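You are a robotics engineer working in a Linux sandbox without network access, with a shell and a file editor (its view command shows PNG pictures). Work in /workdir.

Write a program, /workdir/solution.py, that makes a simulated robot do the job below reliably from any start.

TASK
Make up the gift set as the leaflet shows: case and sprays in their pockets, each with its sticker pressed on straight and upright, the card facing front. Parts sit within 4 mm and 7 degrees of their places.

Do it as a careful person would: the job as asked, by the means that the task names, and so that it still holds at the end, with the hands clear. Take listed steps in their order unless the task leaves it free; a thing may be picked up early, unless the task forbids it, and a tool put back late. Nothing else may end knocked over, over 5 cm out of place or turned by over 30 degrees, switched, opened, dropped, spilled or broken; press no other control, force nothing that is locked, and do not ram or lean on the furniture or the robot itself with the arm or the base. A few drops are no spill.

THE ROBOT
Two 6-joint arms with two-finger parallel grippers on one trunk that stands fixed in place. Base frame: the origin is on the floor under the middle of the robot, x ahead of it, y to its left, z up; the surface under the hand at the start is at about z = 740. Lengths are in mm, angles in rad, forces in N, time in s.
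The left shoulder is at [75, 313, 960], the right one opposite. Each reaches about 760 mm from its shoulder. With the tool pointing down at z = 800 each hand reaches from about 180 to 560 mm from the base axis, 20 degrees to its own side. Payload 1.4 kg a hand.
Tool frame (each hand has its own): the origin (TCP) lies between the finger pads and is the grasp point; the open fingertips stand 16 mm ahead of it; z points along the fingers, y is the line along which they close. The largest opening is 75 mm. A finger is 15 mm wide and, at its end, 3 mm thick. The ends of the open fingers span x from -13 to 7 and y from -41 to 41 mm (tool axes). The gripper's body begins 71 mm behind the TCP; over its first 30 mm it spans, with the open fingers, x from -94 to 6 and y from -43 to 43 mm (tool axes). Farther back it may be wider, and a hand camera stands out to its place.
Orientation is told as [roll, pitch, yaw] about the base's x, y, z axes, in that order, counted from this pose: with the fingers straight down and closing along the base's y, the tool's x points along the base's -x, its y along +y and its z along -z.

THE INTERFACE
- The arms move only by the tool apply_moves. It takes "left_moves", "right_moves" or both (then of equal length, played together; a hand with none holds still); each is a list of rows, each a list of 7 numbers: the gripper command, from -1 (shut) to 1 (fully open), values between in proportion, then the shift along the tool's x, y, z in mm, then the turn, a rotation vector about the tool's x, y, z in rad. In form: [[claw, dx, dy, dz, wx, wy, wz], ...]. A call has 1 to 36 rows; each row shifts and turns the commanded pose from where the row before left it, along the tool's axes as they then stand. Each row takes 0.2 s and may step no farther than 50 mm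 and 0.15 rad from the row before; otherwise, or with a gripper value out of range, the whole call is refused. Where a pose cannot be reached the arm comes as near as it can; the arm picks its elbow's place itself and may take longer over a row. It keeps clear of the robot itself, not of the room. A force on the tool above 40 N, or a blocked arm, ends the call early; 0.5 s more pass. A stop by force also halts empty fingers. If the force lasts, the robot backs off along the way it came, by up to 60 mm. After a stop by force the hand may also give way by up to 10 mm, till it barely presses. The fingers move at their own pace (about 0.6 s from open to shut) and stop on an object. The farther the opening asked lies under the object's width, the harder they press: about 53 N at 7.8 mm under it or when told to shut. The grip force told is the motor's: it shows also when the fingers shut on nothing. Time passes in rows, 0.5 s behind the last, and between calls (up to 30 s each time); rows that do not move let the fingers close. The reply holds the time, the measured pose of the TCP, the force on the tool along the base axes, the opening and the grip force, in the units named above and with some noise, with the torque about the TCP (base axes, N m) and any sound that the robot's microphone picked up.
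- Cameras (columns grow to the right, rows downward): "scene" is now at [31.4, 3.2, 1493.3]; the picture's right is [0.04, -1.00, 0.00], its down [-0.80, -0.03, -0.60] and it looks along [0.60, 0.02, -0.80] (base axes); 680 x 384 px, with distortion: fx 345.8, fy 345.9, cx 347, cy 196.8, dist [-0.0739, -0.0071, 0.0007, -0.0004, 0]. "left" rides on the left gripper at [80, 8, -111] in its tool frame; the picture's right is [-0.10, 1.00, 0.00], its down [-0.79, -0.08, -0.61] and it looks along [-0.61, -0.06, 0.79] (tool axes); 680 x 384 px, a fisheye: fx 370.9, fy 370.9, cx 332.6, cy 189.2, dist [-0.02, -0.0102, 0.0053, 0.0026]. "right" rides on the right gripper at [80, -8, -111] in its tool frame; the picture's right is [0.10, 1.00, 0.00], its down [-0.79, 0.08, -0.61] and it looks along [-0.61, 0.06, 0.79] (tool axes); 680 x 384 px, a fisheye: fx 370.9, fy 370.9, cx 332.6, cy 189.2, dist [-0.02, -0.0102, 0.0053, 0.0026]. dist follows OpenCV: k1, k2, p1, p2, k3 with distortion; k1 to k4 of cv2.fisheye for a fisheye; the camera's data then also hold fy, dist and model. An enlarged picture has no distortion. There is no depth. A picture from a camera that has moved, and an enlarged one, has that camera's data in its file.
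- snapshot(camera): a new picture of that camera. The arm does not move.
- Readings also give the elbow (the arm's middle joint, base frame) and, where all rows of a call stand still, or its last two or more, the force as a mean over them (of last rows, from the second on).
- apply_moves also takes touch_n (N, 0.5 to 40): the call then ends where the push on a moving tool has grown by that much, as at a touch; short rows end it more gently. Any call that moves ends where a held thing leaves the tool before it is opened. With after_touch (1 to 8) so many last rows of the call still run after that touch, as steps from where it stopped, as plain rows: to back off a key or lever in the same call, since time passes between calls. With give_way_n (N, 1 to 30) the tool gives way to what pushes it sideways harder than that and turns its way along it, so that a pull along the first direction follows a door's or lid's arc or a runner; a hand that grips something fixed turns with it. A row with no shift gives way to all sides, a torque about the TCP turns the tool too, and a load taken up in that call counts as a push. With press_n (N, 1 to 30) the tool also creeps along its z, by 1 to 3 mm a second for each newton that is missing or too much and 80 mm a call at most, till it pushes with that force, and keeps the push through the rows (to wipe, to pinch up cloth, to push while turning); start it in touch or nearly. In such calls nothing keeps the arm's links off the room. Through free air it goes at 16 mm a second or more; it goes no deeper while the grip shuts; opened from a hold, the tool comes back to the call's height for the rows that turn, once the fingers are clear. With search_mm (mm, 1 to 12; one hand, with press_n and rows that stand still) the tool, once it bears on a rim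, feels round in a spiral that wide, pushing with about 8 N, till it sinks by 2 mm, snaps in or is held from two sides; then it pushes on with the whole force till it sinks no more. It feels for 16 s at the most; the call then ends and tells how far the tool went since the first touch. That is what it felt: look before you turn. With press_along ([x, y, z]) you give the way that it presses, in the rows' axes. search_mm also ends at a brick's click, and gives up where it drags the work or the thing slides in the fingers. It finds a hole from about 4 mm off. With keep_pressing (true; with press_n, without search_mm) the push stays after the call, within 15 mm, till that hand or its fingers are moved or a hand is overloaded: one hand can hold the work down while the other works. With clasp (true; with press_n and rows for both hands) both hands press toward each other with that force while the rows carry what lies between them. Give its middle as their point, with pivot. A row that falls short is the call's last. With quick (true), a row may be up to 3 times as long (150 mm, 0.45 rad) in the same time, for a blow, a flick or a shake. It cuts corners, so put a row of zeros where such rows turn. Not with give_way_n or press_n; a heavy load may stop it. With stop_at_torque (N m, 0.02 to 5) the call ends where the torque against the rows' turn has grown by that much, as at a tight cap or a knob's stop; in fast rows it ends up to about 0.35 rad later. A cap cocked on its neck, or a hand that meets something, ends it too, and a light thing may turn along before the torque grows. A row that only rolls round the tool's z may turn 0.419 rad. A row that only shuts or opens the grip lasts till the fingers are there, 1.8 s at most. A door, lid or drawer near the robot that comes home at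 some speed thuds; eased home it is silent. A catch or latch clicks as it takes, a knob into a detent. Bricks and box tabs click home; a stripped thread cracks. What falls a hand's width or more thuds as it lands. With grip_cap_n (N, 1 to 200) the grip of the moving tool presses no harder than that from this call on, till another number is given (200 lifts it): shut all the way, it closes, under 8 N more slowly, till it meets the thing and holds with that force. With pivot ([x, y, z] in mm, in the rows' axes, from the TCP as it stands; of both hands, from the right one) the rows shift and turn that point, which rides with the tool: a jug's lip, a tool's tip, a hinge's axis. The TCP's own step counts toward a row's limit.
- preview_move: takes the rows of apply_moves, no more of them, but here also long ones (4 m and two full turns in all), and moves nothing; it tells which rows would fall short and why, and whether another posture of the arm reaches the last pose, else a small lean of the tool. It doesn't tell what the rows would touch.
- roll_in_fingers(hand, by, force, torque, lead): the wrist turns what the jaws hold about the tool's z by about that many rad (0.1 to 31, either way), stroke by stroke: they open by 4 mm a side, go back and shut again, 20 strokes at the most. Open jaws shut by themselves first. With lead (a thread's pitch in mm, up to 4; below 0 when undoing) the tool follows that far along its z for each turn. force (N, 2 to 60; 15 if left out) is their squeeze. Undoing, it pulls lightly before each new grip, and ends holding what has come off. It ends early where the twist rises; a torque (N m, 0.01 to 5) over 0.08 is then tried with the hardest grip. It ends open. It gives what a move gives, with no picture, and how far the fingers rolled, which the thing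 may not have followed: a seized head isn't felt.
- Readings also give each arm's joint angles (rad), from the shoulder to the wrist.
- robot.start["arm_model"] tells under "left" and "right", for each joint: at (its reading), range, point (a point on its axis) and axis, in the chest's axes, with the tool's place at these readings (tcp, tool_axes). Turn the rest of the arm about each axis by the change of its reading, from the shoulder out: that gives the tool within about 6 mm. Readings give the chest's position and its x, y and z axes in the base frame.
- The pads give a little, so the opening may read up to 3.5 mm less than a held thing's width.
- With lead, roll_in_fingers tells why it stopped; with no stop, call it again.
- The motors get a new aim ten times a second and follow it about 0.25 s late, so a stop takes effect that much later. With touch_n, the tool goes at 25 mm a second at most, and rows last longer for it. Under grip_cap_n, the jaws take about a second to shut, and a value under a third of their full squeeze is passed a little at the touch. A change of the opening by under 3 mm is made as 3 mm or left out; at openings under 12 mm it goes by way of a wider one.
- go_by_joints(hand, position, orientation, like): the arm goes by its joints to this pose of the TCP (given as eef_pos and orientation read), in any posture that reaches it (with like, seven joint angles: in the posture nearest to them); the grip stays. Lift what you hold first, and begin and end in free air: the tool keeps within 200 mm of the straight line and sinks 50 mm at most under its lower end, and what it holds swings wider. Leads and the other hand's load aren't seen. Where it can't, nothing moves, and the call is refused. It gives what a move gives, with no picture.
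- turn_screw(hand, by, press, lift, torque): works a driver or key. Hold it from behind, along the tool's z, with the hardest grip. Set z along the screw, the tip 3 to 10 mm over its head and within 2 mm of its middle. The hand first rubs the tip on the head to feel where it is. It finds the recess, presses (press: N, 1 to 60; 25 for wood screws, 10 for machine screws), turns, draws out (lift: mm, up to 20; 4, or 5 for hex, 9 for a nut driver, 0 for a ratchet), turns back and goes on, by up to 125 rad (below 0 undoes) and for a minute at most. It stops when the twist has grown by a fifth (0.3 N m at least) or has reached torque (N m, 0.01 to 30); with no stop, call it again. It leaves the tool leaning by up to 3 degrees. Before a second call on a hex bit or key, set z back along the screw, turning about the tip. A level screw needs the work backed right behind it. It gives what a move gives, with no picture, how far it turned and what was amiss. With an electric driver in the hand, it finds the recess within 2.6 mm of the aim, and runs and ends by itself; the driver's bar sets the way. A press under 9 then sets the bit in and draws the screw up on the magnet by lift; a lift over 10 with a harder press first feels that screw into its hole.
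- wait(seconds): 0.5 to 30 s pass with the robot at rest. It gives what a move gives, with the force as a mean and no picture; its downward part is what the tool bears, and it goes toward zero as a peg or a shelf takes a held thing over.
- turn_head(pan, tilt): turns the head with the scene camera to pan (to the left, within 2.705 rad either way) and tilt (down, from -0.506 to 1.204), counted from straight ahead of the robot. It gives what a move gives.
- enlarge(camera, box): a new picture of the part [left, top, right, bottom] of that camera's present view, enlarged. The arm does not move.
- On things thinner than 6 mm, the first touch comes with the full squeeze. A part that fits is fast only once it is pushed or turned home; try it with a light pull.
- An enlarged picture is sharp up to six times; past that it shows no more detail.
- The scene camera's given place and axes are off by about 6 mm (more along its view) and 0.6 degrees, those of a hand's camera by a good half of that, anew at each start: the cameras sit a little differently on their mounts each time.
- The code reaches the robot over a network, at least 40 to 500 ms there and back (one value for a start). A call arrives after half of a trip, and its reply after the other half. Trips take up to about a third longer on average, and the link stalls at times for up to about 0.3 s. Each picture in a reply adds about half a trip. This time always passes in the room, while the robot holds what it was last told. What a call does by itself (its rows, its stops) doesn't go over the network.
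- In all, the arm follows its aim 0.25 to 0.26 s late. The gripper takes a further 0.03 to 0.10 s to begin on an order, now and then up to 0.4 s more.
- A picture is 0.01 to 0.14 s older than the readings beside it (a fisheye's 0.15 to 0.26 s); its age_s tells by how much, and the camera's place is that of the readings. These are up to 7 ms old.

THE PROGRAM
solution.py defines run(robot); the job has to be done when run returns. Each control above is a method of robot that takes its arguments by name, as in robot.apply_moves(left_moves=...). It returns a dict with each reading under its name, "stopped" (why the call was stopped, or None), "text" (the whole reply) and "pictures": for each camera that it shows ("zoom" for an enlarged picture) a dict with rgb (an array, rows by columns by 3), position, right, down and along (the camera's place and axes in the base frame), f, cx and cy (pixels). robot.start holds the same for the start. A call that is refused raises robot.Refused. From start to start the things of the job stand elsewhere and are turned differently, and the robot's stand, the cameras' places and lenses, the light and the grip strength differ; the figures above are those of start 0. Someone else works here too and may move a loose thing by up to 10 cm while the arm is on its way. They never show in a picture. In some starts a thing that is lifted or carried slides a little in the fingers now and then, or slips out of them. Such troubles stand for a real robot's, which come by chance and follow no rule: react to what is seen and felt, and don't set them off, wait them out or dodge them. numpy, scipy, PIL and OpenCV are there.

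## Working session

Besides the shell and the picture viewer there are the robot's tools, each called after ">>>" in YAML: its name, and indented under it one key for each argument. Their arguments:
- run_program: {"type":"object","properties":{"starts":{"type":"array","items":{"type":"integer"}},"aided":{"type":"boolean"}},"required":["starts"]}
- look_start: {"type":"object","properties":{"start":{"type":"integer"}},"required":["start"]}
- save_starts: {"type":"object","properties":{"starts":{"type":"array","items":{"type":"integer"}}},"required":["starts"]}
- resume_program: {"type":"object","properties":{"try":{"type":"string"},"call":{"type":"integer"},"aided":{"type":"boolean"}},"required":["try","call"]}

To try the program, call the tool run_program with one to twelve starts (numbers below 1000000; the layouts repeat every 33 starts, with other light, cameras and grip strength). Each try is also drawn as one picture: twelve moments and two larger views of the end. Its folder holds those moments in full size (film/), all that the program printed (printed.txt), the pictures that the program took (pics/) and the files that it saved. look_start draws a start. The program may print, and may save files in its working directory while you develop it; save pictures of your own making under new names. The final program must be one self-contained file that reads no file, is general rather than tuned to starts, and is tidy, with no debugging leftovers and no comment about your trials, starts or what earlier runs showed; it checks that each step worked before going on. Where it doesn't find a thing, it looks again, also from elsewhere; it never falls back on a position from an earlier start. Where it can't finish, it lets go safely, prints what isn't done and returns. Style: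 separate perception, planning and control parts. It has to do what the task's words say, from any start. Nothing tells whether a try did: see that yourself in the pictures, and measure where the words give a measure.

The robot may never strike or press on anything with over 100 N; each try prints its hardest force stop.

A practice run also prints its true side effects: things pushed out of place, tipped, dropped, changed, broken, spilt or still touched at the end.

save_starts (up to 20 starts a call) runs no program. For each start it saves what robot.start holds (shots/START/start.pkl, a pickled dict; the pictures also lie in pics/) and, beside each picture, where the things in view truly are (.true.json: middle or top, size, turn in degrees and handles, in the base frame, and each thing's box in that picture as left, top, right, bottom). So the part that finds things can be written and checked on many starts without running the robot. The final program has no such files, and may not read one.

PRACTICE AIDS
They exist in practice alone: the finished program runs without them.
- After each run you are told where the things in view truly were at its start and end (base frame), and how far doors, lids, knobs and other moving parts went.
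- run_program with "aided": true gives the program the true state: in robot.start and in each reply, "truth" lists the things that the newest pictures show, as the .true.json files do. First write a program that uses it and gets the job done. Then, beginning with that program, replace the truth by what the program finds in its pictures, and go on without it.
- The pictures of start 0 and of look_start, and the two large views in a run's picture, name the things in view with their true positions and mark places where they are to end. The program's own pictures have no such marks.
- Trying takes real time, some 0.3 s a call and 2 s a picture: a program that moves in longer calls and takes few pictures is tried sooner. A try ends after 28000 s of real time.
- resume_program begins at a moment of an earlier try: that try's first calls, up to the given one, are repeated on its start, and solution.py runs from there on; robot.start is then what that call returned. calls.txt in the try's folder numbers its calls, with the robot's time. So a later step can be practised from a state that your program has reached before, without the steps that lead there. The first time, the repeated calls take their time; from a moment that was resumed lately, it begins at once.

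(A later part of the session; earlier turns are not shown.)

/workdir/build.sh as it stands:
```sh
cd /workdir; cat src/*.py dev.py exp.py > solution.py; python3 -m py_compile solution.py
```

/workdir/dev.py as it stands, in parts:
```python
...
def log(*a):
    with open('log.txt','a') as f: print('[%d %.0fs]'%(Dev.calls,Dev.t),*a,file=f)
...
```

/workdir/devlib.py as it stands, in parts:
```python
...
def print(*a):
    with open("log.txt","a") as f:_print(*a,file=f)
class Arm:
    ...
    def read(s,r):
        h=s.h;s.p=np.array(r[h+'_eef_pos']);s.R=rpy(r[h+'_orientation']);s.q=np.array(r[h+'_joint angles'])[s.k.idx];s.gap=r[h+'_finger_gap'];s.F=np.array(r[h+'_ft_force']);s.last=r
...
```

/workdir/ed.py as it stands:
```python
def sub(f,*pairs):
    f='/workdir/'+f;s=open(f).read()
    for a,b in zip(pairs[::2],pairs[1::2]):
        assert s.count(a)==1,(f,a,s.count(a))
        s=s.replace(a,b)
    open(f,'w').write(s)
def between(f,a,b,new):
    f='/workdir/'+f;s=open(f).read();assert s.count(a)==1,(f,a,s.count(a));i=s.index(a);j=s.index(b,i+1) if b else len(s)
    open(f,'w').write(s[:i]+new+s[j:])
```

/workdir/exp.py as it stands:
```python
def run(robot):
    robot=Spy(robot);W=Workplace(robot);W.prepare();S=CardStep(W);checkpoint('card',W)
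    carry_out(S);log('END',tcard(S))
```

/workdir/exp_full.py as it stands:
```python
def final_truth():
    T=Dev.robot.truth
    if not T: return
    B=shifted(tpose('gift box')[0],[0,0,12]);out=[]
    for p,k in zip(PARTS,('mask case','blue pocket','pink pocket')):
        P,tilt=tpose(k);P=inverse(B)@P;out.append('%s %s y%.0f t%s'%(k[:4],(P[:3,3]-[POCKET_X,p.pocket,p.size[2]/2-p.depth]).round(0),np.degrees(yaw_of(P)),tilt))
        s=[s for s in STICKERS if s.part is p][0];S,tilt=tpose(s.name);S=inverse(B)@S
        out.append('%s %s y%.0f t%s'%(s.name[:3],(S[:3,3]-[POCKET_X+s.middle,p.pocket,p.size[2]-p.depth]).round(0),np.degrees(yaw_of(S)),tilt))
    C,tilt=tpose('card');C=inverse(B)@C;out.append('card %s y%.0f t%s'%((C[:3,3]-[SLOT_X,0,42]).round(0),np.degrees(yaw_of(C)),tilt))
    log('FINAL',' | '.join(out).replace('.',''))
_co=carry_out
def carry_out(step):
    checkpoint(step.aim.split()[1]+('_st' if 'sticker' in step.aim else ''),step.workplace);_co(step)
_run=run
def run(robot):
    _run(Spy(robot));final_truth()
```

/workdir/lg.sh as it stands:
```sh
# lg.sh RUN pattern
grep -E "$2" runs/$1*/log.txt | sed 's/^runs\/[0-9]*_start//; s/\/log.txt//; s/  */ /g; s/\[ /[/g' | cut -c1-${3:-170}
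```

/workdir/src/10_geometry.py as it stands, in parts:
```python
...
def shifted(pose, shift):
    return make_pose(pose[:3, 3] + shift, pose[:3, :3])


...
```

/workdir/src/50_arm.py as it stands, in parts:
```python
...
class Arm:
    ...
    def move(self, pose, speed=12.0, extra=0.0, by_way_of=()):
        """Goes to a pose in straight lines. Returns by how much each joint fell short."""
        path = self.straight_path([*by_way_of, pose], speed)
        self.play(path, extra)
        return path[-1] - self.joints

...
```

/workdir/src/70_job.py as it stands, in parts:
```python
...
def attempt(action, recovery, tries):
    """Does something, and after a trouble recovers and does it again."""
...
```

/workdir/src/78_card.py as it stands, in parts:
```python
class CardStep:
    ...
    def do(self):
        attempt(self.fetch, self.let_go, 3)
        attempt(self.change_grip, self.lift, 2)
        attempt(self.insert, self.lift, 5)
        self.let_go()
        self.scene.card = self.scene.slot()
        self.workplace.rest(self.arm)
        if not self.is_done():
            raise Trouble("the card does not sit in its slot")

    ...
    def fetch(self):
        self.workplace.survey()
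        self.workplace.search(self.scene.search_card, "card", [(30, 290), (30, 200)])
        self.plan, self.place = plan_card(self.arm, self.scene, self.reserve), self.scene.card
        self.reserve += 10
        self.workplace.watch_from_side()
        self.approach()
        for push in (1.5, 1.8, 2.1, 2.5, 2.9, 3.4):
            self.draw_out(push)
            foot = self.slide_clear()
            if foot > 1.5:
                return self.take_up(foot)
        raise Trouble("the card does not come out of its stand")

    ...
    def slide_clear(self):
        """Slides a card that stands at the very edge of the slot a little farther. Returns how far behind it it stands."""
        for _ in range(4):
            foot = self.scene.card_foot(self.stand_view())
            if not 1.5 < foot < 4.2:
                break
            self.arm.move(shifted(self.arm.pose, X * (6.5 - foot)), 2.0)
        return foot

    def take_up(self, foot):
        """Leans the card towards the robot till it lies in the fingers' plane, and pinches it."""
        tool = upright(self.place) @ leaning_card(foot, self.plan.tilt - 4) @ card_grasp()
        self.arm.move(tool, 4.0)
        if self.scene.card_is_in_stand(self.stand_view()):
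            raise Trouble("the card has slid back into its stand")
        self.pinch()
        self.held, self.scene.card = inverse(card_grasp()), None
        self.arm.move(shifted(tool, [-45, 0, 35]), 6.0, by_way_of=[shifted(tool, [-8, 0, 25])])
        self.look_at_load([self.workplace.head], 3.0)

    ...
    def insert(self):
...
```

```bash
cd /workdir && sed -n '/CardStep insert/,$p' runs/068_start14/log.txt | grep -E 'look_at_load CARD|TROUBLE' | sed 's/  */ /g' | cut -c1-130; grep -E ' l (insert|settle|lift)' runs/068_start14/moves.txt | sed 's/  */ /g' | tail -13 | cut -c1-120; python3 - <<'E'
import re,glob,numpy as np
R=[]
for d in sorted(glob.glob('runs/06[4678]_*')):
    L=open(d+'/log.txt').read()
    if 'CardStep insert' not in L: continue
    L=L[L.index('CardStep insert'):]
    e=[np.array(m[2].split(),float)-np.array(m[1].split(','),float) for m in re.finditer(r'look_at_load CARD true \[(.*?)\].*? bel \[(.*?)\]',L)]
    if len(e)>2: R.append(e[2])
R=np.array(R);print(len(R),R.mean(0).round(2),R.std(0).round(2))
E
```

```text
[82 129s] look_at_load CARD true [557.0, 53.0, 867.0] yaw 0.0 tilt 1 bel [556.8 53.7 866.1] [ 0.5 -0.4 -0.6] slant 1 el 1.00 tip i
[85 133s] look_at_load CARD true [565.0, 56.0, 846.0] yaw 1.0 tilt 1 bel [564.1 56.6 845.4] [0.4 0.2 0.5] slant 0 el 0.99 tip in c
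[88 135s] look_at_load CARD true [562.0, 57.0, 835.0] yaw 0.0 tilt 1 bel [561.7 57. 834.6] [0.4 0.1 0. ] slant 0 el 1.02 tip in ca
[91 141s] TROUBLE the card does not go into its slot
[96 146s] look_at_load CARD true [564.0, 55.0, 865.0] yaw 0.0 tilt 0 bel [563.3 55.2 864.4] [ 0.4 -0.9 -0.1] slant 0 el 0.97 tip i
[99 149s] look_at_load CARD true [563.0, 54.0, 847.0] yaw 0.0 tilt 1 bel [562.5 54.5 846.7] [0. 0.2 0.3] slant 0 el 1.00 tip in ca
[102 152s] look_at_load CARD true [562.0, 54.0, 836.0] yaw 0.0 tilt 1 bel [561.6 54.8 835.1] [ 0. 0.3 -0.3] slant 0 el 1.00 tip in
83 l insert to [555.1 113.5 865.9] len 20.5 err [ 0.3 0.9 -1.6] [0.4 0.2 0.3]deg F [-7.9 -0.4 0.4] gap 0.6
86 l insert to [554.7 113. 857.5] len 7.0 err [-0.9 1.5 -3.4] [0.4 0.1 0.3]deg F [2.1 1.2 1.6] gap 0.6
89 l settle to [555.1 112.6 856.3] len 3.1 err [-1.8 -0.2 -1.5] [0.1 0.5 0.2]deg F [ 0.1 2.5 -0.1] gap 0.6
90 l settle to [555.1 112.6 856.3] len 2.4 err [-0.3 -0.5 -1.3] [ 0.1 0. -0.2]deg F [-10.8 0.6 -0.8] gap 0.6
91 l insert to [555.1 112.6 840.3] len 14.7 err [-0.5 -1.5 7.9] [-0.6 -0.3 -0.2]deg F [ 0.7 -0.1 2.4] gap 0.6
92 l lift to [546.6 111.1 878.2] len 31.0 err [-0.4 0.9 -2.5] [0. 0.5 0.3]deg F [13.5 -1.1 -0.9] gap 0.6
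97 l insert to [555.2 112.3 866.8] len 17.7 err [-0.7 0.1 -1.6] [0.2 0.1 0.2]deg F [-5.9 0. 0.9] gap 0.6
100 l insert to [555.2 112.9 857.6] len 7.7 err [-1. -0.5 -2.5] [ 0.1 0.2 -0.1]deg F [ 8.2 -0.6 1.1] gap 0.6
103 l settle to [555.2 112.5 856.9] len 2.2 err [-1.9 -0. -5.2] [0. 0.6 0.1]deg F [ 9.1 0. -0.8] gap 0.6
104 l settle to [555.2 112.5 856.9] len 5.5 err [ 0. -0.3 0.9] [-0. 0.2 -0. ]deg F [ 1.9 0.3 -1.9] gap 0.6
105 l insert to [555.2 112.5 840.9] len 16.9 err [-0.7 -0.2 -0.1] [-0. 0.2 -0. ]deg F [ 0.6 -1.2 1.6] gap 0.6
106 l insert to [555.2 112.5 831.9] len 8.9 err [-0. -0. 1.1] [-0. 0.2 0. ]deg F [-1.9 0. 1.9] gap 0.6
23 [-0.48  0.34 -0.49] [0.42 0.6  0.38]
```

```bash
cd /workdir && cat > /tmp/e.py <<'E'
import sys;sys.path.insert(0,'/workdir')
from ed import *
f='src/78_card.py'
sub(f,'1.5 < foot < 4.2','1.5 < foot < 5.0','X * (6.5 - foot)','X * (7.0 - foot)',
'''        self.arm.move(tool, 4.0)
        if self.scene.card_is_in_stand''','''        self.arm.move(tool, 4.0, by_way_of=[shifted(self.arm.pose, -X * 14)])
        if self.scene.card_is_in_stand''',
'attempt(self.fetch, self.let_go, 3)','attempt(self.fetch, self.let_go, 4)','self.reserve += 10','self.reserve += 7')
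E
python3 /tmp/e.py && cp exp_full.py exp.py && sh build.sh && python3 -c "import solution"
```

```text
(no output)
```

>>> run_program:
  starts: [33,35,36,37,38,40,42,43,46,47,50,51]
  aided: true

```text
start 33: the program ran to its end; ended at 1000 s after 508 calls; force stops 0; side effects: none; picture: runs/069_start33/film.png
truly, at the start (base frame, mm): yellow mask case middle [494.0, 172.0, 759.0], turned 89.0 degrees; pink pocket spray middle [499.0, 347.0, 765.0], turned -95.0 degrees; blue pocket spray middle [476.0, 260.0, 765.0], turned 73.0 degrees; navy sticker middle [556.0, -260.0, 814.0], turned -90.0 degrees; green sticker middle [543.0, -320.0, 814.0], turned -90.0 degrees; orange sticker middle [543.0, -200.0, 814.0], turned -90.0 degrees; yellow greeting card middle [628.0, 290.0, 811.0], turned -90.0 degrees; pen pot middle [-15.0, 630.0, 799.0], turned 180.0 degrees; sticker peel block middle [572.0, -260.0, 781.0], turned -90.0 degrees
truly, at the end (base frame, mm): yellow mask case middle [488.0, 6.0, 774.0], turned -90.0 degrees; pink pocket spray middle [488.0, 79.0, 777.0], turned -90.0 degrees; blue pocket spray middle [490.0, -85.0, 777.0], turned -90.0 degrees; navy sticker middle [488.0, 7.0, 785.0], turned -90.0 degrees; green sticker middle [468.0, 88.0, 794.0], turned -91.0 degrees; orange sticker middle [468.0, -79.0, 794.0], turned -91.0 degrees; yellow greeting card middle [560.0, 6.0, 814.0], turned -90.0 degrees; pen pot middle [-15.0, 630.0, 799.0], turned 180.0 degrees; sticker peel block middle [571.0, -260.0, 781.0], turned -90.0 degrees
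The gift set is made up.

start 35: the program ran to its end; ended at 791 s after 409 calls; force stops 0; side effects: none; picture: runs/069_start35/film.png
truly, at the start (base frame, mm): yellow mask case middle [490.0, 242.0, 759.0], turned -88.0 degrees; pink pocket spray middle [517.0, 426.0, 765.0], turned -17.0 degrees; blue pocket spray middle [496.0, 319.0, 765.0], turned -86.0 degrees; navy sticker middle [556.0, -210.0, 814.0], turned -90.0 degrees; green sticker middle [543.0, -270.0, 814.0], turned -90.0 degrees; orange sticker middle [543.0, -150.0, 814.0], turned -90.0 degrees; yellow greeting card middle [627.0, 340.0, 811.0], turned -90.0 degrees; pen pot middle [-15.0, 680.0, 799.0], turned 180.0 degrees; sticker peel block middle [572.0, -210.0, 781.0], turned -90.0 degrees
truly, at the end (base frame, mm): yellow mask case middle [488.0, 55.0, 774.0], turned -90.0 degrees; pink pocket spray middle [490.0, 129.0, 777.0], turned -90.0 degrees; blue pocket spray middle [488.0, -36.0, 777.0], turned -90.0 degrees; navy sticker middle [487.0, 55.0, 785.0], turned -90.0 degrees; green sticker middle [468.0, 136.0, 794.0], turned -90.0 degrees; orange sticker middle [467.0, -28.0, 794.0], turned -90.0 degrees; yellow greeting card middle [562.0, 55.0, 814.0], turned -90.0 degrees; pen pot middle [-15.0, 680.0, 799.0], turned 180.0 degrees; sticker peel block middle [572.0, -210.0, 781.0], turned -90.0 degrees
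The gift set is made up.

start 36: the program ran to its end; ended at 874 s after 443 calls; force stops 0; side effects: none; picture: runs/069_start36/film.png
truly, at the start (base frame, mm): yellow mask case middle [490.0, 192.0, 759.0], turned -88.0 degrees; pink pocket spray middle [499.0, 347.0, 765.0], turned -95.0 degrees; blue pocket spray middle [496.0, 269.0, 765.0], turned -86.0 degrees; navy sticker middle [556.0, -260.0, 814.0], turned -90.0 degrees; green sticker middle [543.0, -320.0, 814.0], turned -90.0 degrees; orange sticker middle [543.0, -200.0, 814.0], turned -90.0 degrees; yellow greeting card middle [628.0, 290.0, 811.0], turned -90.0 degrees; pen pot middle [-15.0, 630.0, 799.0], turned 180.0 degrees; sticker peel block middle [572.0, -260.0, 781.0], turned -90.0 degrees
truly, at the end (base frame, mm): yellow mask case middle [490.0, 4.0, 774.0], turned -90.0 degrees; pink pocket spray middle [488.0, 78.0, 777.0], turned -90.0 degrees; blue pocket spray middle [489.0, -86.0, 777.0], turned -90.0 degrees; navy sticker middle [490.0, 5.0, 785.0], turned -90.0 degrees; green sticker middle [466.0, 87.0, 794.0], turned -89.0 degrees; orange sticker middle [467.0, -79.0, 794.0], turned -90.0 degrees; yellow greeting card middle [560.0, 4.0, 814.0], turned -90.0 degrees; pen pot middle [-15.0, 630.0, 799.0], turned 180.0 degrees; sticker peel block middle [571.0, -260.0, 781.0], turned -90.0 degrees
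The gift set is made up.

start 37: the program ran to its end; ended at 912 s after 438 calls; force stops 0; side effects: none; picture: runs/069_start37/film.png
truly, at the start (base frame, mm): yellow mask case middle [490.0, 192.0, 759.0], turned -88.0 degrees; pink pocket spray middle [499.0, 347.0, 765.0], turned -95.0 degrees; blue pocket spray middle [496.0, 269.0, 765.0], turned -86.0 degrees; navy sticker middle [556.0, -260.0, 814.0], turned -90.0 degrees; green sticker middle [543.0, -320.0, 814.0], turned -90.0 degrees; orange sticker middle [543.0, -200.0, 814.0], turned -90.0 degrees; yellow greeting card middle [628.0, 290.0, 811.0], turned -90.0 degrees; pen pot middle [-15.0, 630.0, 799.0], turned 180.0 degrees; sticker peel block middle [572.0, -260.0, 781.0], turned -90.0 degrees
truly, at the end (base frame, mm): yellow mask case middle [489.0, 5.0, 774.0], turned -90.0 degrees; pink pocket spray middle [488.0, 80.0, 777.0], turned -90.0 degrees; blue pocket spray middle [487.0, -86.0, 777.0], turned -90.0 degrees; navy sticker middle [488.0, 4.0, 785.0], turned -91.0 degrees; green sticker middle [467.0, 87.0, 794.0], turned -90.0 degrees; orange sticker middle [466.0, -77.0, 794.0], turned -89.0 degrees; yellow greeting card middle [563.0, 5.0, 814.0], turned -90.0 degrees; pen pot middle [-15.0, 630.0, 799.0], turned 180.0 degrees; sticker peel block middle [571.0, -260.0, 781.0], turned -90.0 degrees
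The gift set is made up.

start 38: the program ran to its end; ended at 795 s after 467 calls; force stops 0; side effects: none; picture: runs/069_start38/film.png
truly, at the start (base frame, mm): yellow mask case middle [490.0, 142.0, 759.0], turned -88.0 degrees; pink pocket spray middle [503.0, 337.0, 765.0], turned 28.0 degrees; blue pocket spray middle [496.0, 219.0, 765.0], turned -86.0 degrees; navy sticker middle [556.0, -310.0, 814.0], turned -90.0 degrees; green sticker middle [543.0, -370.0, 814.0], turned -90.0 degrees; orange sticker middle [543.0, -250.0, 814.0], turned -90.0 degrees; yellow greeting card middle [628.0, 240.0, 811.0], turned -90.0 degrees; pen pot middle [-15.0, 580.0, 799.0], turned 180.0 degrees; sticker peel block middle [572.0, -310.0, 781.0], turned -90.0 degrees
truly, at the end (base frame, mm): yellow mask case middle [487.0, -47.0, 774.0], turned -90.0 degrees; pink pocket spray middle [488.0, 29.0, 777.0], turned -90.0 degrees; blue pocket spray middle [487.0, -135.0, 777.0], turned -90.0 degrees; navy sticker middle [487.0, -47.0, 785.0], turned -90.0 degrees; green sticker middle [466.0, 35.0, 794.0], turned -90.0 degrees; orange sticker middle [466.0, -129.0, 794.0], turned -90.0 degrees; yellow greeting card middle [560.0, -46.0, 814.0], turned -90.0 degrees; pen pot middle [-15.0, 580.0, 799.0], turned 180.0 degrees; sticker peel block middle [571.0, -310.0, 781.0], turned -90.0 degrees
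The gift set is made up.

start 40: the program ran to its end; ended at 761 s after 412 calls; force stops 0; side effects: none; picture: runs/069_start40/film.png
truly, at the start (base frame, mm): yellow mask case middle [490.0, 192.0, 759.0], turned -88.0 degrees; pink pocket spray middle [499.0, 347.0, 765.0], turned -95.0 degrees; blue pocket spray middle [496.0, 269.0, 765.0], turned -86.0 degrees; navy sticker middle [556.0, -260.0, 814.0], turned -90.0 degrees; green sticker middle [543.0, -320.0, 814.0], turned -90.0 degrees; orange sticker middle [543.0, -200.0, 814.0], turned -90.0 degrees; yellow greeting card middle [628.0, 290.0, 811.0], turned -90.0 degrees; pen pot middle [-15.0, 630.0, 799.0], turned 180.0 degrees; sticker peel block middle [572.0, -260.0, 781.0], turned -90.0 degrees
truly, at the end (base frame, mm): yellow mask case middle [490.0, 5.0, 774.0], turned -90.0 degrees; pink pocket spray middle [489.0, 80.0, 777.0], turned -90.0 degrees; blue pocket spray middle [490.0, -85.0, 777.0], turned -90.0 degrees; navy sticker middle [489.0, 6.0, 785.0], turned -90.0 degrees; green sticker middle [467.0, 85.0, 794.0], turned -90.0 degrees; orange sticker middle [468.0, -78.0, 794.0], turned -90.0 degrees; yellow greeting card middle [564.0, 5.0, 814.0], turned -90.0 degrees; pen pot middle [-15.0, 630.0, 799.0], turned 180.0 degrees; sticker peel block middle [571.0, -260.0, 781.0], turned -90.0 degrees
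The gift set is made up.

start 42: the program ran to its end; ended at 945 s after 445 calls; force stops 0; side effects: none; picture: runs/069_start42/film.png
truly, at the start (base frame, mm): yellow mask case middle [490.0, 192.0, 759.0], turned -88.0 degrees; pink pocket spray middle [499.0, 347.0, 765.0], turned -95.0 degrees; blue pocket spray middle [496.0, 269.0, 765.0], turned -86.0 degrees; navy sticker middle [556.0, -260.0, 814.0], turned -90.0 degrees; green sticker middle [543.0, -320.0, 814.0], turned -90.0 degrees; orange sticker middle [543.0, -200.0, 814.0], turned -90.0 degrees; yellow greeting card middle [628.0, 290.0, 811.0], turned -90.0 degrees; pen pot middle [-15.0, 630.0, 799.0], turned 180.0 degrees; sticker peel block middle [572.0, -260.0, 781.0], turned -90.0 degrees
truly, at the end (base frame, mm): yellow mask case middle [490.0, 5.0, 774.0], turned -90.0 degrees; pink pocket spray middle [488.0, 79.0, 777.0], turned -90.0 degrees; blue pocket spray middle [488.0, -86.0, 777.0], turned -90.0 degrees; navy sticker middle [490.0, 4.0, 785.0], turned -91.0 degrees; green sticker middle [467.0, 87.0, 794.0], turned -90.0 degrees; orange sticker middle [467.0, -78.0, 794.0], turned -90.0 degrees; yellow greeting card middle [562.0, 4.0, 814.0], turned -90.0 degrees; pen pot middle [-15.0, 630.0, 799.0], turned 180.0 degrees; sticker peel block middle [572.0, -260.0, 781.0], turned -90.0 degrees
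The gift set is made up.

start 43: the program ran to its end; ended at 938 s after 480 calls; force stops 0; side effects: none; picture: runs/069_start43/film.png
truly, at the start (base frame, mm): yellow mask case middle [490.0, 242.0, 759.0], turned -88.0 degrees; pink pocket spray middle [470.0, 401.0, 765.0], turned 97.0 degrees; blue pocket spray middle [496.0, 319.0, 765.0], turned -86.0 degrees; navy sticker middle [556.0, -210.0, 814.0], turned -90.0 degrees; green sticker middle [543.0, -270.0, 814.0], turned -90.0 degrees; orange sticker middle [543.0, -150.0, 814.0], turned -90.0 degrees; yellow greeting card middle [627.0, 340.0, 811.0], turned -90.0 degrees; gift box middle [500.0, 55.0, 760.0], turned -90.0 degrees; sticker peel block middle [572.0, -210.0, 781.0], turned -90.0 degrees; gift set board middle [545.0, 55.0, 753.0], turned -90.0 degrees
truly, at the end (base frame, mm): yellow mask case middle [489.0, 56.0, 774.0], turned -90.0 degrees; pink pocket spray middle [489.0, 131.0, 777.0], turned -90.0 degrees; blue pocket spray middle [488.0, -35.0, 777.0], turned -90.0 degrees; navy sticker middle [488.0, 57.0, 785.0], turned -90.0 degrees; green sticker middle [468.0, 138.0, 794.0], turned -90.0 degrees; orange sticker middle [467.0, -27.0, 794.0], turned -90.0 degrees; yellow greeting card middle [560.0, 56.0, 814.0], turned -90.0 degrees; sticker peel block middle [571.0, -209.0, 781.0], turned -90.0 degrees
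The gift set is made up.

start 46: the program ran to its end; ended at 731 s after 435 calls; force stops 0; side effects: none; picture: runs/069_start46/film.png
truly, at the start (base frame, mm): yellow mask case middle [490.0, 192.0, 759.0], turned -88.0 degrees; pink pocket spray middle [499.0, 347.0, 765.0], turned -95.0 degrees; blue pocket spray middle [496.0, 269.0, 765.0], turned -86.0 degrees; navy sticker middle [556.0, -260.0, 814.0], turned -90.0 degrees; green sticker middle [543.0, -320.0, 814.0], turned -90.0 degrees; orange sticker middle [543.0, -200.0, 814.0], turned -90.0 degrees; yellow greeting card middle [627.0, 290.0, 811.0], turned -90.0 degrees; pen pot middle [-15.0, 630.0, 799.0], turned 180.0 degrees; sticker peel block middle [572.0, -260.0, 781.0], turned -90.0 degrees
truly, at the end (base frame, mm): yellow mask case middle [489.0, 4.0, 774.0], turned -90.0 degrees; pink pocket spray middle [488.0, 79.0, 777.0], turned -90.0 degrees; blue pocket spray middle [490.0, -85.0, 777.0], turned -89.0 degrees; navy sticker middle [489.0, 3.0, 785.0], turned -90.0 degrees; green sticker middle [467.0, 89.0, 794.0], turned -89.0 degrees; orange sticker middle [468.0, -79.0, 794.0], turned -90.0 degrees; yellow greeting card middle [565.0, 5.0, 814.0], turned -90.0 degrees; pen pot middle [-15.0, 630.0, 799.0], turned 180.0 degrees; sticker peel block middle [570.0, -259.0, 781.0], turned -90.0 degrees
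The gift set is made up.

start 47: the program ran to its end; ended at 714 s after 413 calls; force stops 0; side effects: none; picture: runs/069_start47/film.png
truly, at the start (base frame, mm): yellow mask case middle [490.0, 242.0, 759.0], turned -88.0 degrees; pink pocket spray middle [514.0, 420.0, 765.0], turned 20.0 degrees; blue pocket spray middle [496.0, 319.0, 765.0], turned -86.0 degrees; navy sticker middle [556.0, -210.0, 814.0], turned -90.0 degrees; green sticker middle [543.0, -270.0, 814.0], turned -90.0 degrees; orange sticker middle [543.0, -150.0, 814.0], turned -90.0 degrees; yellow greeting card middle [628.0, 340.0, 811.0], turned -90.0 degrees; pen pot middle [-15.0, 680.0, 799.0], turned 180.0 degrees; sticker peel block middle [572.0, -210.0, 781.0], turned -90.0 degrees
truly, at the end (base frame, mm): yellow mask case middle [490.0, 56.0, 774.0], turned -90.0 degrees; pink pocket spray middle [488.0, 131.0, 777.0], turned -90.0 degrees; blue pocket spray middle [488.0, -35.0, 777.0], turned -90.0 degrees; navy sticker middle [490.0, 56.0, 785.0], turned -91.0 degrees; green sticker middle [467.0, 138.0, 794.0], turned -90.0 degrees; orange sticker middle [467.0, -28.0, 794.0], turned -91.0 degrees; yellow greeting card middle [561.0, 56.0, 814.0], turned -90.0 degrees; pen pot middle [-15.0, 680.0, 799.0], turned 180.0 degrees; sticker peel block middle [571.0, -210.0, 781.0], turned -90.0 degrees
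The gift set is made up.

start 50: the program ran to its end; ended at 824 s after 415 calls; force stops 0; side effects: none; picture: runs/069_start50/film.png
truly, at the start (base frame, mm): yellow mask case middle [490.0, 192.0, 759.0], turned -88.0 degrees; pink pocket spray middle [499.0, 347.0, 765.0], turned -95.0 degrees; blue pocket spray middle [496.0, 269.0, 765.0], turned -86.0 degrees; navy sticker middle [556.0, -260.0, 814.0], turned -90.0 degrees; green sticker middle [543.0, -320.0, 814.0], turned -90.0 degrees; orange sticker middle [543.0, -200.0, 814.0], turned -90.0 degrees; yellow greeting card middle [628.0, 290.0, 811.0], turned -90.0 degrees; pen pot middle [-15.0, 630.0, 799.0], turned 180.0 degrees; sticker peel block middle [572.0, -260.0, 781.0], turned -90.0 degrees
truly, at the end (base frame, mm): yellow mask case middle [490.0, 4.0, 774.0], turned -90.0 degrees; pink pocket spray middle [489.0, 79.0, 777.0], turned -90.0 degrees; blue pocket spray middle [490.0, -86.0, 777.0], turned -90.0 degrees; navy sticker middle [490.0, 5.0, 785.0], turned -90.0 degrees; green sticker middle [468.0, 88.0, 794.0], turned -90.0 degrees; orange sticker middle [469.0, -79.0, 794.0], turned -91.0 degrees; yellow greeting card middle [562.0, 5.0, 814.0], turned -90.0 degrees; pen pot middle [-15.0, 630.0, 799.0], turned 180.0 degrees; sticker peel block middle [571.0, -260.0, 781.0], turned -90.0 degrees
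The gift set is made up.

start 51: the program ran to its end; ended at 876 s after 430 calls; force stops 0; side effects: none; picture: runs/069_start51/film.png
truly, at the start (base frame, mm): yellow mask case middle [490.0, 192.0, 759.0], turned -88.0 degrees; pink pocket spray middle [515.0, 381.0, 765.0], turned 15.0 degrees; blue pocket spray middle [496.0, 269.0, 765.0], turned -86.0 degrees; navy sticker middle [556.0, -260.0, 814.0], turned -90.0 degrees; green sticker middle [543.0, -320.0, 814.0], turned -90.0 degrees; orange sticker middle [543.0, -200.0, 814.0], turned -90.0 degrees; yellow greeting card middle [628.0, 290.0, 811.0], turned -90.0 degrees; pen pot middle [-15.0, 630.0, 799.0], turned 180.0 degrees; sticker peel block middle [572.0, -260.0, 781.0], turned -90.0 degrees
truly, at the end (base frame, mm): yellow mask case middle [489.0, 5.0, 774.0], turned -90.0 degrees; pink pocket spray middle [488.0, 79.0, 777.0], turned -90.0 degrees; blue pocket spray middle [489.0, -86.0, 777.0], turned -90.0 degrees; navy sticker middle [489.0, 5.0, 785.0], turned -90.0 degrees; green sticker middle [467.0, 88.0, 794.0], turned -89.0 degrees; orange sticker middle [468.0, -79.0, 794.0], turned -90.0 degrees; yellow greeting card middle [563.0, 4.0, 814.0], turned -90.0 degrees; pen pot middle [-15.0, 630.0, 799.0], turned 180.0 degrees; sticker peel block middle [571.0, -260.0, 781.0], turned -90.0 degrees
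The gift set is made up.
```

```bash
cd /workdir; ls; wc -l src/*; sh lg.sh 069 'TROUBLE' 140 | grep -v "left the tool"; sh lg.sh 069 FINAL 300
```

```text
__pycache__
build.sh
cal.pkl
calposes.py
clog.sh
data.py
dev.py
devlib.py
ed.py
exp.py
exp_card.py
exp_full.py
exp_tour.py
explib.py
fit0.py
fr.py
gen_cal.py
home0.py
kin.py
lg.sh
mont.py
off.py
oldA_64.py
oldA_78.py
old_64_plan_card.py
old_78_card.py
pics
plot.py
refit.py
runs
sends.py
shots
showf.py
showz.py
slog.sh
solution.py
src
start0
t1.py
t10.py
t11.py
t12.py
t13.py
t14.py
t15.py
t16.py
t17.py
t2.py
t20.py
t21.py
t22.py
t23.py
t24.py
t25.py
t26.py
t27.py
t28.py
t29.py
t3.py
t30.py
t31.py
t32.py
t33.py
t34.py
t4.py
t5.py
t6.py
t7.py
t8.py
t9.py
viz.py
   11 src/00_head.py
   99 src/10_geometry.py
   51 src/20_models.py
  183 src/30_fit.py
  125 src/35_things.py
  129 src/40_cameras.py
  258 src/45_scene.py
  290 src/50_arm.py
  183 src/60_plan.py
   68 src/62_plan_sticker.py
   74 src/64_plan_card.py
  281 src/70_job.py
  164 src/75_sticker.py
  172 src/78_card.py
   33 src/90_run.py
 2121 total
42:[415 899s] TROUBLE the card does not go into its slot
43:[404 806s] TROUBLE the card has slid back into its stand
33:[508 994s] FINAL mask [-1 1 0] y0 t0 | nav [-1 2 0] y0 t0 | blue [1 -0 0] y0 t0 | ora [0 -2 0] y-1 t0 | pink [-1 -0 0] y0 t0 | gre [0 1 0] y-1 t0 | card [-4 1 0] y0 t5
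35:[409 787s] FINAL mask [-1 1 0] y0 t0 | nav [-2 1 0] y0 t0 | blue [-1 -0 0] y0 t0 | ora [-1 0 0] y0 t0 | pink [1 0 0] y0 t0 | gre [0 0 0] y0 t0 | card [-2 1 0] y0 t2
36:[443 868s] FINAL mask [1 0 0] y0 t0 | nav [1 1 0] y0 t0 | blue [0 -0 0] y0 t0 | ora [-1 -1 0] y0 t0 | pink [-1 -0 0] y0 t0 | gre [-2 1 0] y1 t0 | card [-4 0 0] y0 t5
37:[438 904s] FINAL mask [1 0 0] y0 t0 | nav [0 -1 0] y-1 t0 | blue [-1 -2 0] y0 t0 | ora [-1 0 0] y1 t0 | pink [0 0 0] y0 t0 | gre [0 0 0] y0 t0 | card [0 0 0] y0 t0
38:[467 792s] FINAL mask [-1 -1 0] y0 t0 | nav [-1 -1 0] y0 t0 | blue [-1 0 0] y0 t0 | ora [-1 -1 0] y0 t0 | pink [0 0 0] y0 t0 | gre [-1 -1 0] y0 t0 | card [-3 0 0] y0 t2
40:[412 757s] FINAL mask [1 1 0] y0 t0 | nav [0 2 0] y0 t0 | blue [1 0 0] y0 t0 | ora [0 0 0] y0 t0 | pink [0 2 0] y0 t0 | gre [-1 -1 0] y0 t0 | card [0 1 0] y0 t0
42:[445 937s] FINAL mask [1 1 0] y0 t0 | nav [1 0 0] y-1 t0 | blue [-1 -0 0] y0 t0 | ora [-1 0 0] y0 t0 | pink [-1 0 0] y0 t0 | gre [-1 1 0] y0 t0 | card [-2 0 0] y0 t2
43:[480 933s] FINAL mask [0 0 0] y0 t0 | nav [-1 1 0] y0 t0 | blue [-1 -2 0] y0 t0 | ora [-1 -1 0] y0 t0 | pink [0 0 0] y0 t0 | gre [0 0 0] y0 t0 | card [-4 0 0] y0 t5
46:[435 729s] FINAL mask [0 0 0] y0 t0 | nav [0 -1 0] y0 t0 | blue [1 0 0] y1 t0 | ora [0 -1 0] y0 t0 | pink [-1 0 0] y0 t0 | gre [-1 3 0] y1 t0 | card [1 1 0] y0 t0
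47:[413 712s] FINAL mask [1 1 0] y0 t0 | nav [1 1 0] y-1 t0 | blue [-1 -0 0] y0 t0 | ora [-1 -1 0] y-1 t0 | pink [-1 2 0] y0 t0 | gre [-1 1 0] y0 t0 | card [-3 1 0] y0 t3
50:[415 818s] FINAL mask [1 0 0] y0 t0 | nav [1 1 0] y0 t0 | blue [1 -0 0] y0 t0 | ora [1 -1 0] y-1 t0 | pink [0 0 0] y0 t0 | gre [0 2 0] y0 t0 | card [-2 1 0] y0 t2
51:[430 869s] FINAL mask [0 1 0] y0 t0 | nav [0 1 0] y0 t0 | blue [0 -0 0] y0 t0 | ora [0 -1 0] y0 t0 | pink [-1 0 0] y0 t0 | gre [-1 2 0] y1 t0 | card [-1 0 0] y0 t1
```

```bash
cd /workdir; cat src/00_head.py src/10_geometry.py src/20_models.py src/30_fit.py
```

```text
"""Makes up the gift set: case and sprays into their pockets, stickers on, card into its slot."""

from collections import namedtuple
from contextlib import suppress
from functools import lru_cache, partial
from itertools import combinations

import cv2
import numpy as np
from scipy.spatial.transform import Rotation

# ---------------------------------------------------------------------------
# Geometry: poses are 4 x 4 matrices, twists are (shift in mm, turn in rad)
# ---------------------------------------------------------------------------

X, Y, Z = np.eye(3)
TOOL_DOWN = np.diag([-1.0, 1.0, -1.0])
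norm = np.linalg.norm
rad = np.radians


def unit(vector):
    vector = np.asarray(vector, float)
    return vector / norm(vector)


def rotation(vector):
    return cv2.Rodrigues(np.asarray(vector, float))[0]


def rotation_vector(matrix):
    return Rotation.from_matrix(matrix).as_rotvec()


def make_pose(position=(0, 0, 0), axes=np.eye(3)):
    pose = np.eye(4)
    pose[:3, :3], pose[:3, 3] = axes, position
    return pose


def flat_pose(position, yaw):
    return make_pose(position, rotation(Z * yaw))


def axes_from(z, y):
    """Axes with the given z and a y as near as possible to the given one."""
    z = unit(z)
    y = unit(y - z * np.dot(y, z))
    return np.column_stack([np.cross(y, z), y, z])


def inverse(pose):
    return make_pose(-pose[:3, :3].T @ pose[:3, 3], pose[:3, :3].T)


def transform(pose, points):
    return np.asarray(points, float) @ pose[:3, :3].T + pose[:3, 3]


def shifted(pose, shift):
    return make_pose(pose[:3, 3] + shift, pose[:3, :3])


def displaced(pose, twist):
    """The pose shifted, and turned about its own origin, in base axes."""
    return make_pose(pose[:3, 3] + twist[:3], rotation(twist[3:]) @ pose[:3, :3])


def difference(pose, reference):
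    """The twist that takes the reference to the pose."""
    turn = rotation_vector(pose[:3, :3] @ reference[:3, :3].T)
    return np.concatenate([pose[:3, 3] - reference[:3, 3], turn])


def turn_about(axis, centre, point):
    """The twist at a point that a turn about an axis through a centre makes."""
    return np.concatenate([np.cross(axis, point - centre), axis])


def yaw_of(pose):
    return np.arctan2(pose[1, 0], pose[0, 0])


def upright(pose):
    return flat_pose(pose[:3, 3], yaw_of(pose))


def wrapped(angle):
    return (angle + np.pi) % (2 * np.pi) - np.pi


def ramp(value, low, high):
    return np.clip((value - low) / (high - low), 0.0, 1.0)


def rounded_rectangle(length, width, radius=0.0):
    """Outline points (x along the length, y along the width)."""
    arc = np.linspace(0, np.pi / 2, 6) if radius else np.array([np.pi / 4])
    points = []
    for quarter, signs in enumerate([(1, 1), (-1, 1), (-1, -1), (1, -1)]):
        angles = arc + quarter * np.pi / 2
        corner = np.array(signs) * [length / 2 - radius, width / 2 - radius]
        points.append(corner + radius * np.column_stack([np.cos(angles), np.sin(angles)]))
    return np.vstack(points)


def at_height(outline, z):
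    return np.column_stack([outline, np.full(len(outline), float(z))])


# ---------------------------------------------------------------------------
# What is known beforehand: the shapes of the gripper and of the things (mm)
# ---------------------------------------------------------------------------

FULL_OPENING = 75.0
TIP = 16.0
# Cross sections of a finger in the tool frame: z, x from, x to, thickness.
FINGER = [(16.0, -4.7, 5.0, 1.4), (11.8, -10.3, 7.8, 1.6), (-14.8, -29.1, 7.9, 6.3),
          (-50.3, -63.8, 8.6, 20.5), (-72.0, -94.0, 8.6, 23.0)]

TABLE_Z = 740.0
MAT_Z = 748.0
BOX_Z = 772.0
LINER_Z = 814.3

# The frame of the box: origin in the middle of its top, x to the back, y to the left.
BOX_SIZE = (158.0, 236.0)
POCKET_X = -12.0
SLOT_X = 63.0
SLOT_DEPTH, SLOT_PLAY = 19.0, 1.4
MAT_MIDDLE, MAT_SIZE = (45.0, 0.0), (290.0, 780.0)

# The frame of the card: origin in the middle of its lower edge, x through it, z up.
CARD_WIDTH, CARD_HEIGHT, CARD_THICKNESS = 160.0, 122.0, 1.5
CARD_TOP = np.array([[0, -CARD_WIDTH / 2, CARD_HEIGHT], [0, CARD_WIDTH / 2, CARD_HEIGHT]])
BAR_FLOOR_Z, BAR_TOP_Z = 750.0, 766.0


def finger_sections(gap, side):
    return [np.array([[x, side * (gap / 2 + y), z] for x in (back, front) for y in (0, thickness)])
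            for z, back, front, thickness in FINGER]


def gripper_bodies(gap):
    """The gripper as convex bodies in the tool frame."""
    bodies = [cuboid((-94, -41, -90), (9, 41, -66))]
    for side in (-1, 1):
        sections = finger_sections(gap, side)
        bodies += [np.vstack(sections[:3]), np.vstack(sections[2:])]
    return bodies




def cuboid(low, high):
    return np.array([[x, y, z] for x in (low[0], high[0]) for y in (low[1], high[1]) for z in (low[2], high[2])], float)


def hand_bodies(gap):
    """The gripper with the wrist behind it and the camera on its stick."""
    return gripper_bodies(gap) + [cuboid((-65, -38, -215), (30, 38, -90)), cuboid((30, -18, -135), (102, 18, -98))]
# ---------------------------------------------------------------------------
# Perception: pictures, and fitting a known outline to them
# ---------------------------------------------------------------------------

class View:
    """An enlarged (undistorted) picture with the pose of its camera."""

    def __init__(self, picture, pose, gains=None):
        self.rgb = cv2.GaussianBlur(np.asarray(picture["rgb"], np.float32), (0, 0), 0.7)
        if gains is not None:
            self.rgb *= np.float32(gains)
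        self.f = float(picture["f"])
        self.centre = np.array([picture["cx"], picture["cy"]], float)
        self.pose = pose
        self.hidden = []

    @property
    def eye(self):
        return self.pose[:3, 3]

    def project(self, points):
        local = (np.asarray(points, float) - self.eye) @ self.pose[:3, :3]
        return local[..., :2] / np.maximum(local[..., 2:], 1.0) * self.f + self.centre

    def grain(self, points):
        """The pixels that a step of the search for edges takes: one, or more where things are near."""
        return max(1.0, 0.28 * self.f / norm(points.mean(0) - self.eye))

    def on_level(self, pixels, z):
        """Where the rays through these pixels meet the height z."""
        flat = (np.asarray(pixels, float) - self.centre) / self.f
        rays = np.concatenate([flat, np.ones_like(flat[..., :1])], -1) @ self.pose[:3, :3].T
        return self.eye + rays * (z - self.eye[2]) / rays[..., 2:]

    def colours(self, pixels):
        pixels = np.asarray(pixels, np.float32)
        grid = pixels if pixels.ndim == 3 else pixels[None]
        found = cv2.remap(self.rgb, grid, None, cv2.INTER_LINEAR, borderMode=cv2.BORDER_REPLICATE)
        return found.reshape(pixels.shape[:-1] + (3,))

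    def shows(self, pixels, margin=2):
        """Which pixels lie in the picture and outside all that is known to be in the way."""
        size = np.array(self.rgb.shape[1::-1])
        seen = np.all((pixels >= margin) & (pixels < size - margin), -1)
        for outline in self.hidden:
            seen &= ~within(outline, pixels, 2.0)
        return seen

    def hide(self, points):
        """Marks the convex body with these corners as being in the way."""
        pixels = self.project(points)
        self.hidden.append(pixels[hull_order(pixels)])


def hull_order(pixels):
    return cv2.convexHull(pixels.astype(np.float32), returnPoints=False).ravel()


def outward_normals(polygon):
    along = np.roll(polygon, -1, 0) - polygon
    return np.column_stack([along[:, 1], -along[:, 0]]) / (norm(along, axis=1)[:, None] + 1e-9)


def within(polygon, pixels, margin=0.0):
    normals = outward_normals(polygon)
    return np.all(pixels @ normals.T - np.sum(polygon * normals, 1) < margin, -1)


Piece = namedtuple("Piece", "corners test solid", defaults=(False,))
Piece.__doc__ = """A convex part of a thing, with a test of the colours on both sides of its outline.
A solid piece hides the outlines of the other pieces."""

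Fit = namedtuple("Fit", "pose support seen covariance")
Fit.__doc__ = """A fitted pose, the share of the seen outline that lies on edges, and the share seen."""


def outline_samples(view, pieces, pose, spacing):
    """Points on each piece's outline as seen from the view, with their normals in the picture."""
    shapes = []
    for piece in pieces:
        corners = transform(pose, piece.corners)
        pixels = view.project(corners)
        order = hull_order(pixels)
        shapes.append((corners[order], pixels[order]))
    samples = []
    for index, (corners, polygon) in enumerate(shapes):
        sides = np.roll(corners, -1, 0) - corners
        lengths = norm(sides, axis=1) + 1e-9
        ends = np.cumsum(lengths)
        places = np.arange(spacing / 2, ends[-1], spacing)
        side = np.searchsorted(ends, places)
        points = corners[side] + sides[side] * (1 - (ends[side] - places) / lengths[side])[:, None]
        pixels = view.project(points)
        free = np.ones(len(points), bool)
        for other, piece in enumerate(pieces):
            if piece.solid and other != index:
                free &= ~within(shapes[other][1], pixels, 1.0)
        samples.append((points[free], outward_normals(polygon)[side][free]))
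    return samples


def edge_candidates(view, pixels, normals, reach, test, count=4):
    """For each pixel the best edges along its normal: their offsets and strengths."""
    steps = np.arange(-reach - 2, reach + 3, dtype=float)
    lines = pixels[:, None] + steps[None, :, None] * normals[:, None]
    colours = view.colours(lines)
    slope = norm(colours[:, 2:] - colours[:, :-2], axis=2)
    before, here, after = slope[:, :-2], slope[:, 1:-1], slope[:, 2:]
    contrast = here / (colours[:, 2:-2].sum(2) + 60.0)
    strength = contrast ** 2 / (contrast ** 2 + 0.02 ** 2) * test(colours[:, :-4], colours[:, 4:])
    strength *= (here >= before) & (here > after) & view.shows(lines[:, 2:-2])
    offsets = steps[2:-2] + 0.5 * (before - after) / np.minimum(before - 2 * here + after, -1e-6)
    best = np.argsort(-strength, axis=1)[:, :count]
    return np.take_along_axis(offsets, best, 1).clip(-2 * reach, 2 * reach), np.take_along_axis(strength, best, 1)


def pixel_jacobian(view, points, normals, origin):
    """How far each point moves along its normal, in pixels, for a twist about the origin."""
    axes = view.pose[:3, :3]
    local = (points - view.eye) @ axes
    depth = np.maximum(local[:, 2:], 1.0)
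    pull = np.column_stack([normals, -np.sum(normals * local[:, :2] / depth, 1)]) * view.f / depth @ axes.T
    return np.hstack([pull, np.cross(points - origin, pull)])


def match_edges(jacobian, offsets, strengths, state, starts, widths):
    """Slides an outline onto edge candidates from several starts, and keeps the best result.

    `state` is the present deviation from the expected pose in standard deviations;
    the starts and the result are steps from there."""
    steps = starts.copy()
    weight = min(1.0, 60.0 / len(offsets))
    for width in widths:
        misses = offsets[None] - (steps @ jacobian.T)[:, :, None]
        likeness = strengths[None] * np.exp(-0.5 * (misses / width) ** 2)
        shares = likeness / (likeness.sum(2, keepdims=True) + 0.15)
        scale = weight / (0.6 * width) ** 2
        information = np.einsum("hn,ni,nj->hij", shares.sum(2) * scale, jacobian, jacobian, optimize=True)
        information += np.eye(len(state))
        pull = ((shares * offsets[None]).sum(2) * scale) @ jacobian - state
        steps = np.linalg.solve(information, pull[..., None])[..., 0]
    misses = offsets[None] - (steps @ jacobian.T)[:, :, None]
    hits = (strengths[None] * np.exp(-0.5 * (misses / widths[-1]) ** 2)).max(2)
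    best = np.argmax(2.0 * weight * hits.sum(1) - 0.5 * ((steps + state) ** 2).sum(1))
    return steps[best], hits[best], information[best]


def fit_outline(views, pieces, pose, freedom, spacing=2.0, floor=-np.inf):
    """Fits a thing's pose to pictures. The rows of `freedom` are the twists, one
    standard deviation each, by which it may differ from the expected pose.
    What lies below the height `floor` is taken as hidden."""
    freedom = np.asarray(freedom, float)
    expected, state = pose, np.zeros(len(freedom))
    random = np.random.default_rng(0)
    for stage, (limit, tries) in enumerate([(150, 48), (14, 12), (5, 1), (4, 1)]):
        found, total = [], 0
        for view in views:
            for piece, (points, normals) in zip(pieces, outline_samples(view, pieces, pose, spacing)):
                seen = view.shows(view.project(points)) & (points[:, 2] > floor)
                total += len(points)
                if seen.any():
                    points, normals = points[seen], normals[seen]
                    normals = normals * view.grain(points)
                    moves = pixel_jacobian(view, points, normals, pose[:3, 3]) @ freedom.T
                    found.append((view, piece, points, normals, moves / view.grain(points) ** 2))
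        if sum(len(entry[2]) for entry in found) < 12:
            return Fit(expected, 0.0, 0.0, freedom.T @ freedom)
        jacobian = np.vstack([entry[4] for entry in found])
        spread = np.percentile(norm(jacobian, axis=1), 80)
        reach = int(np.clip(3 * spread, 4, limit))
        candidates = [edge_candidates(view, view.project(points), normals, reach, piece.test, 6 if reach > 20 else 3)
                      for view, piece, points, normals, _ in found]
        offsets, strengths = (np.vstack(part) for part in zip(*candidates))
        starts = random.normal(size=(tries, len(state))) * min(1.2, reach / (2.5 * spread))
        starts[0] = 0
        widths = np.geomspace(max(reach / 5, 1.2), 1.0 if stage else max(1.2, reach / 30), 8)
        step, hits, information = match_edges(jacobian, offsets, strengths, state, starts, widths)
        state = state + step
        pose = displaced(expected, state @ freedom)
    covariance = freedom.T @ np.linalg.solve(information, freedom)
    return Fit(pose, float(np.mean(hits > 0.25)), len(hits) / total, covariance)
```

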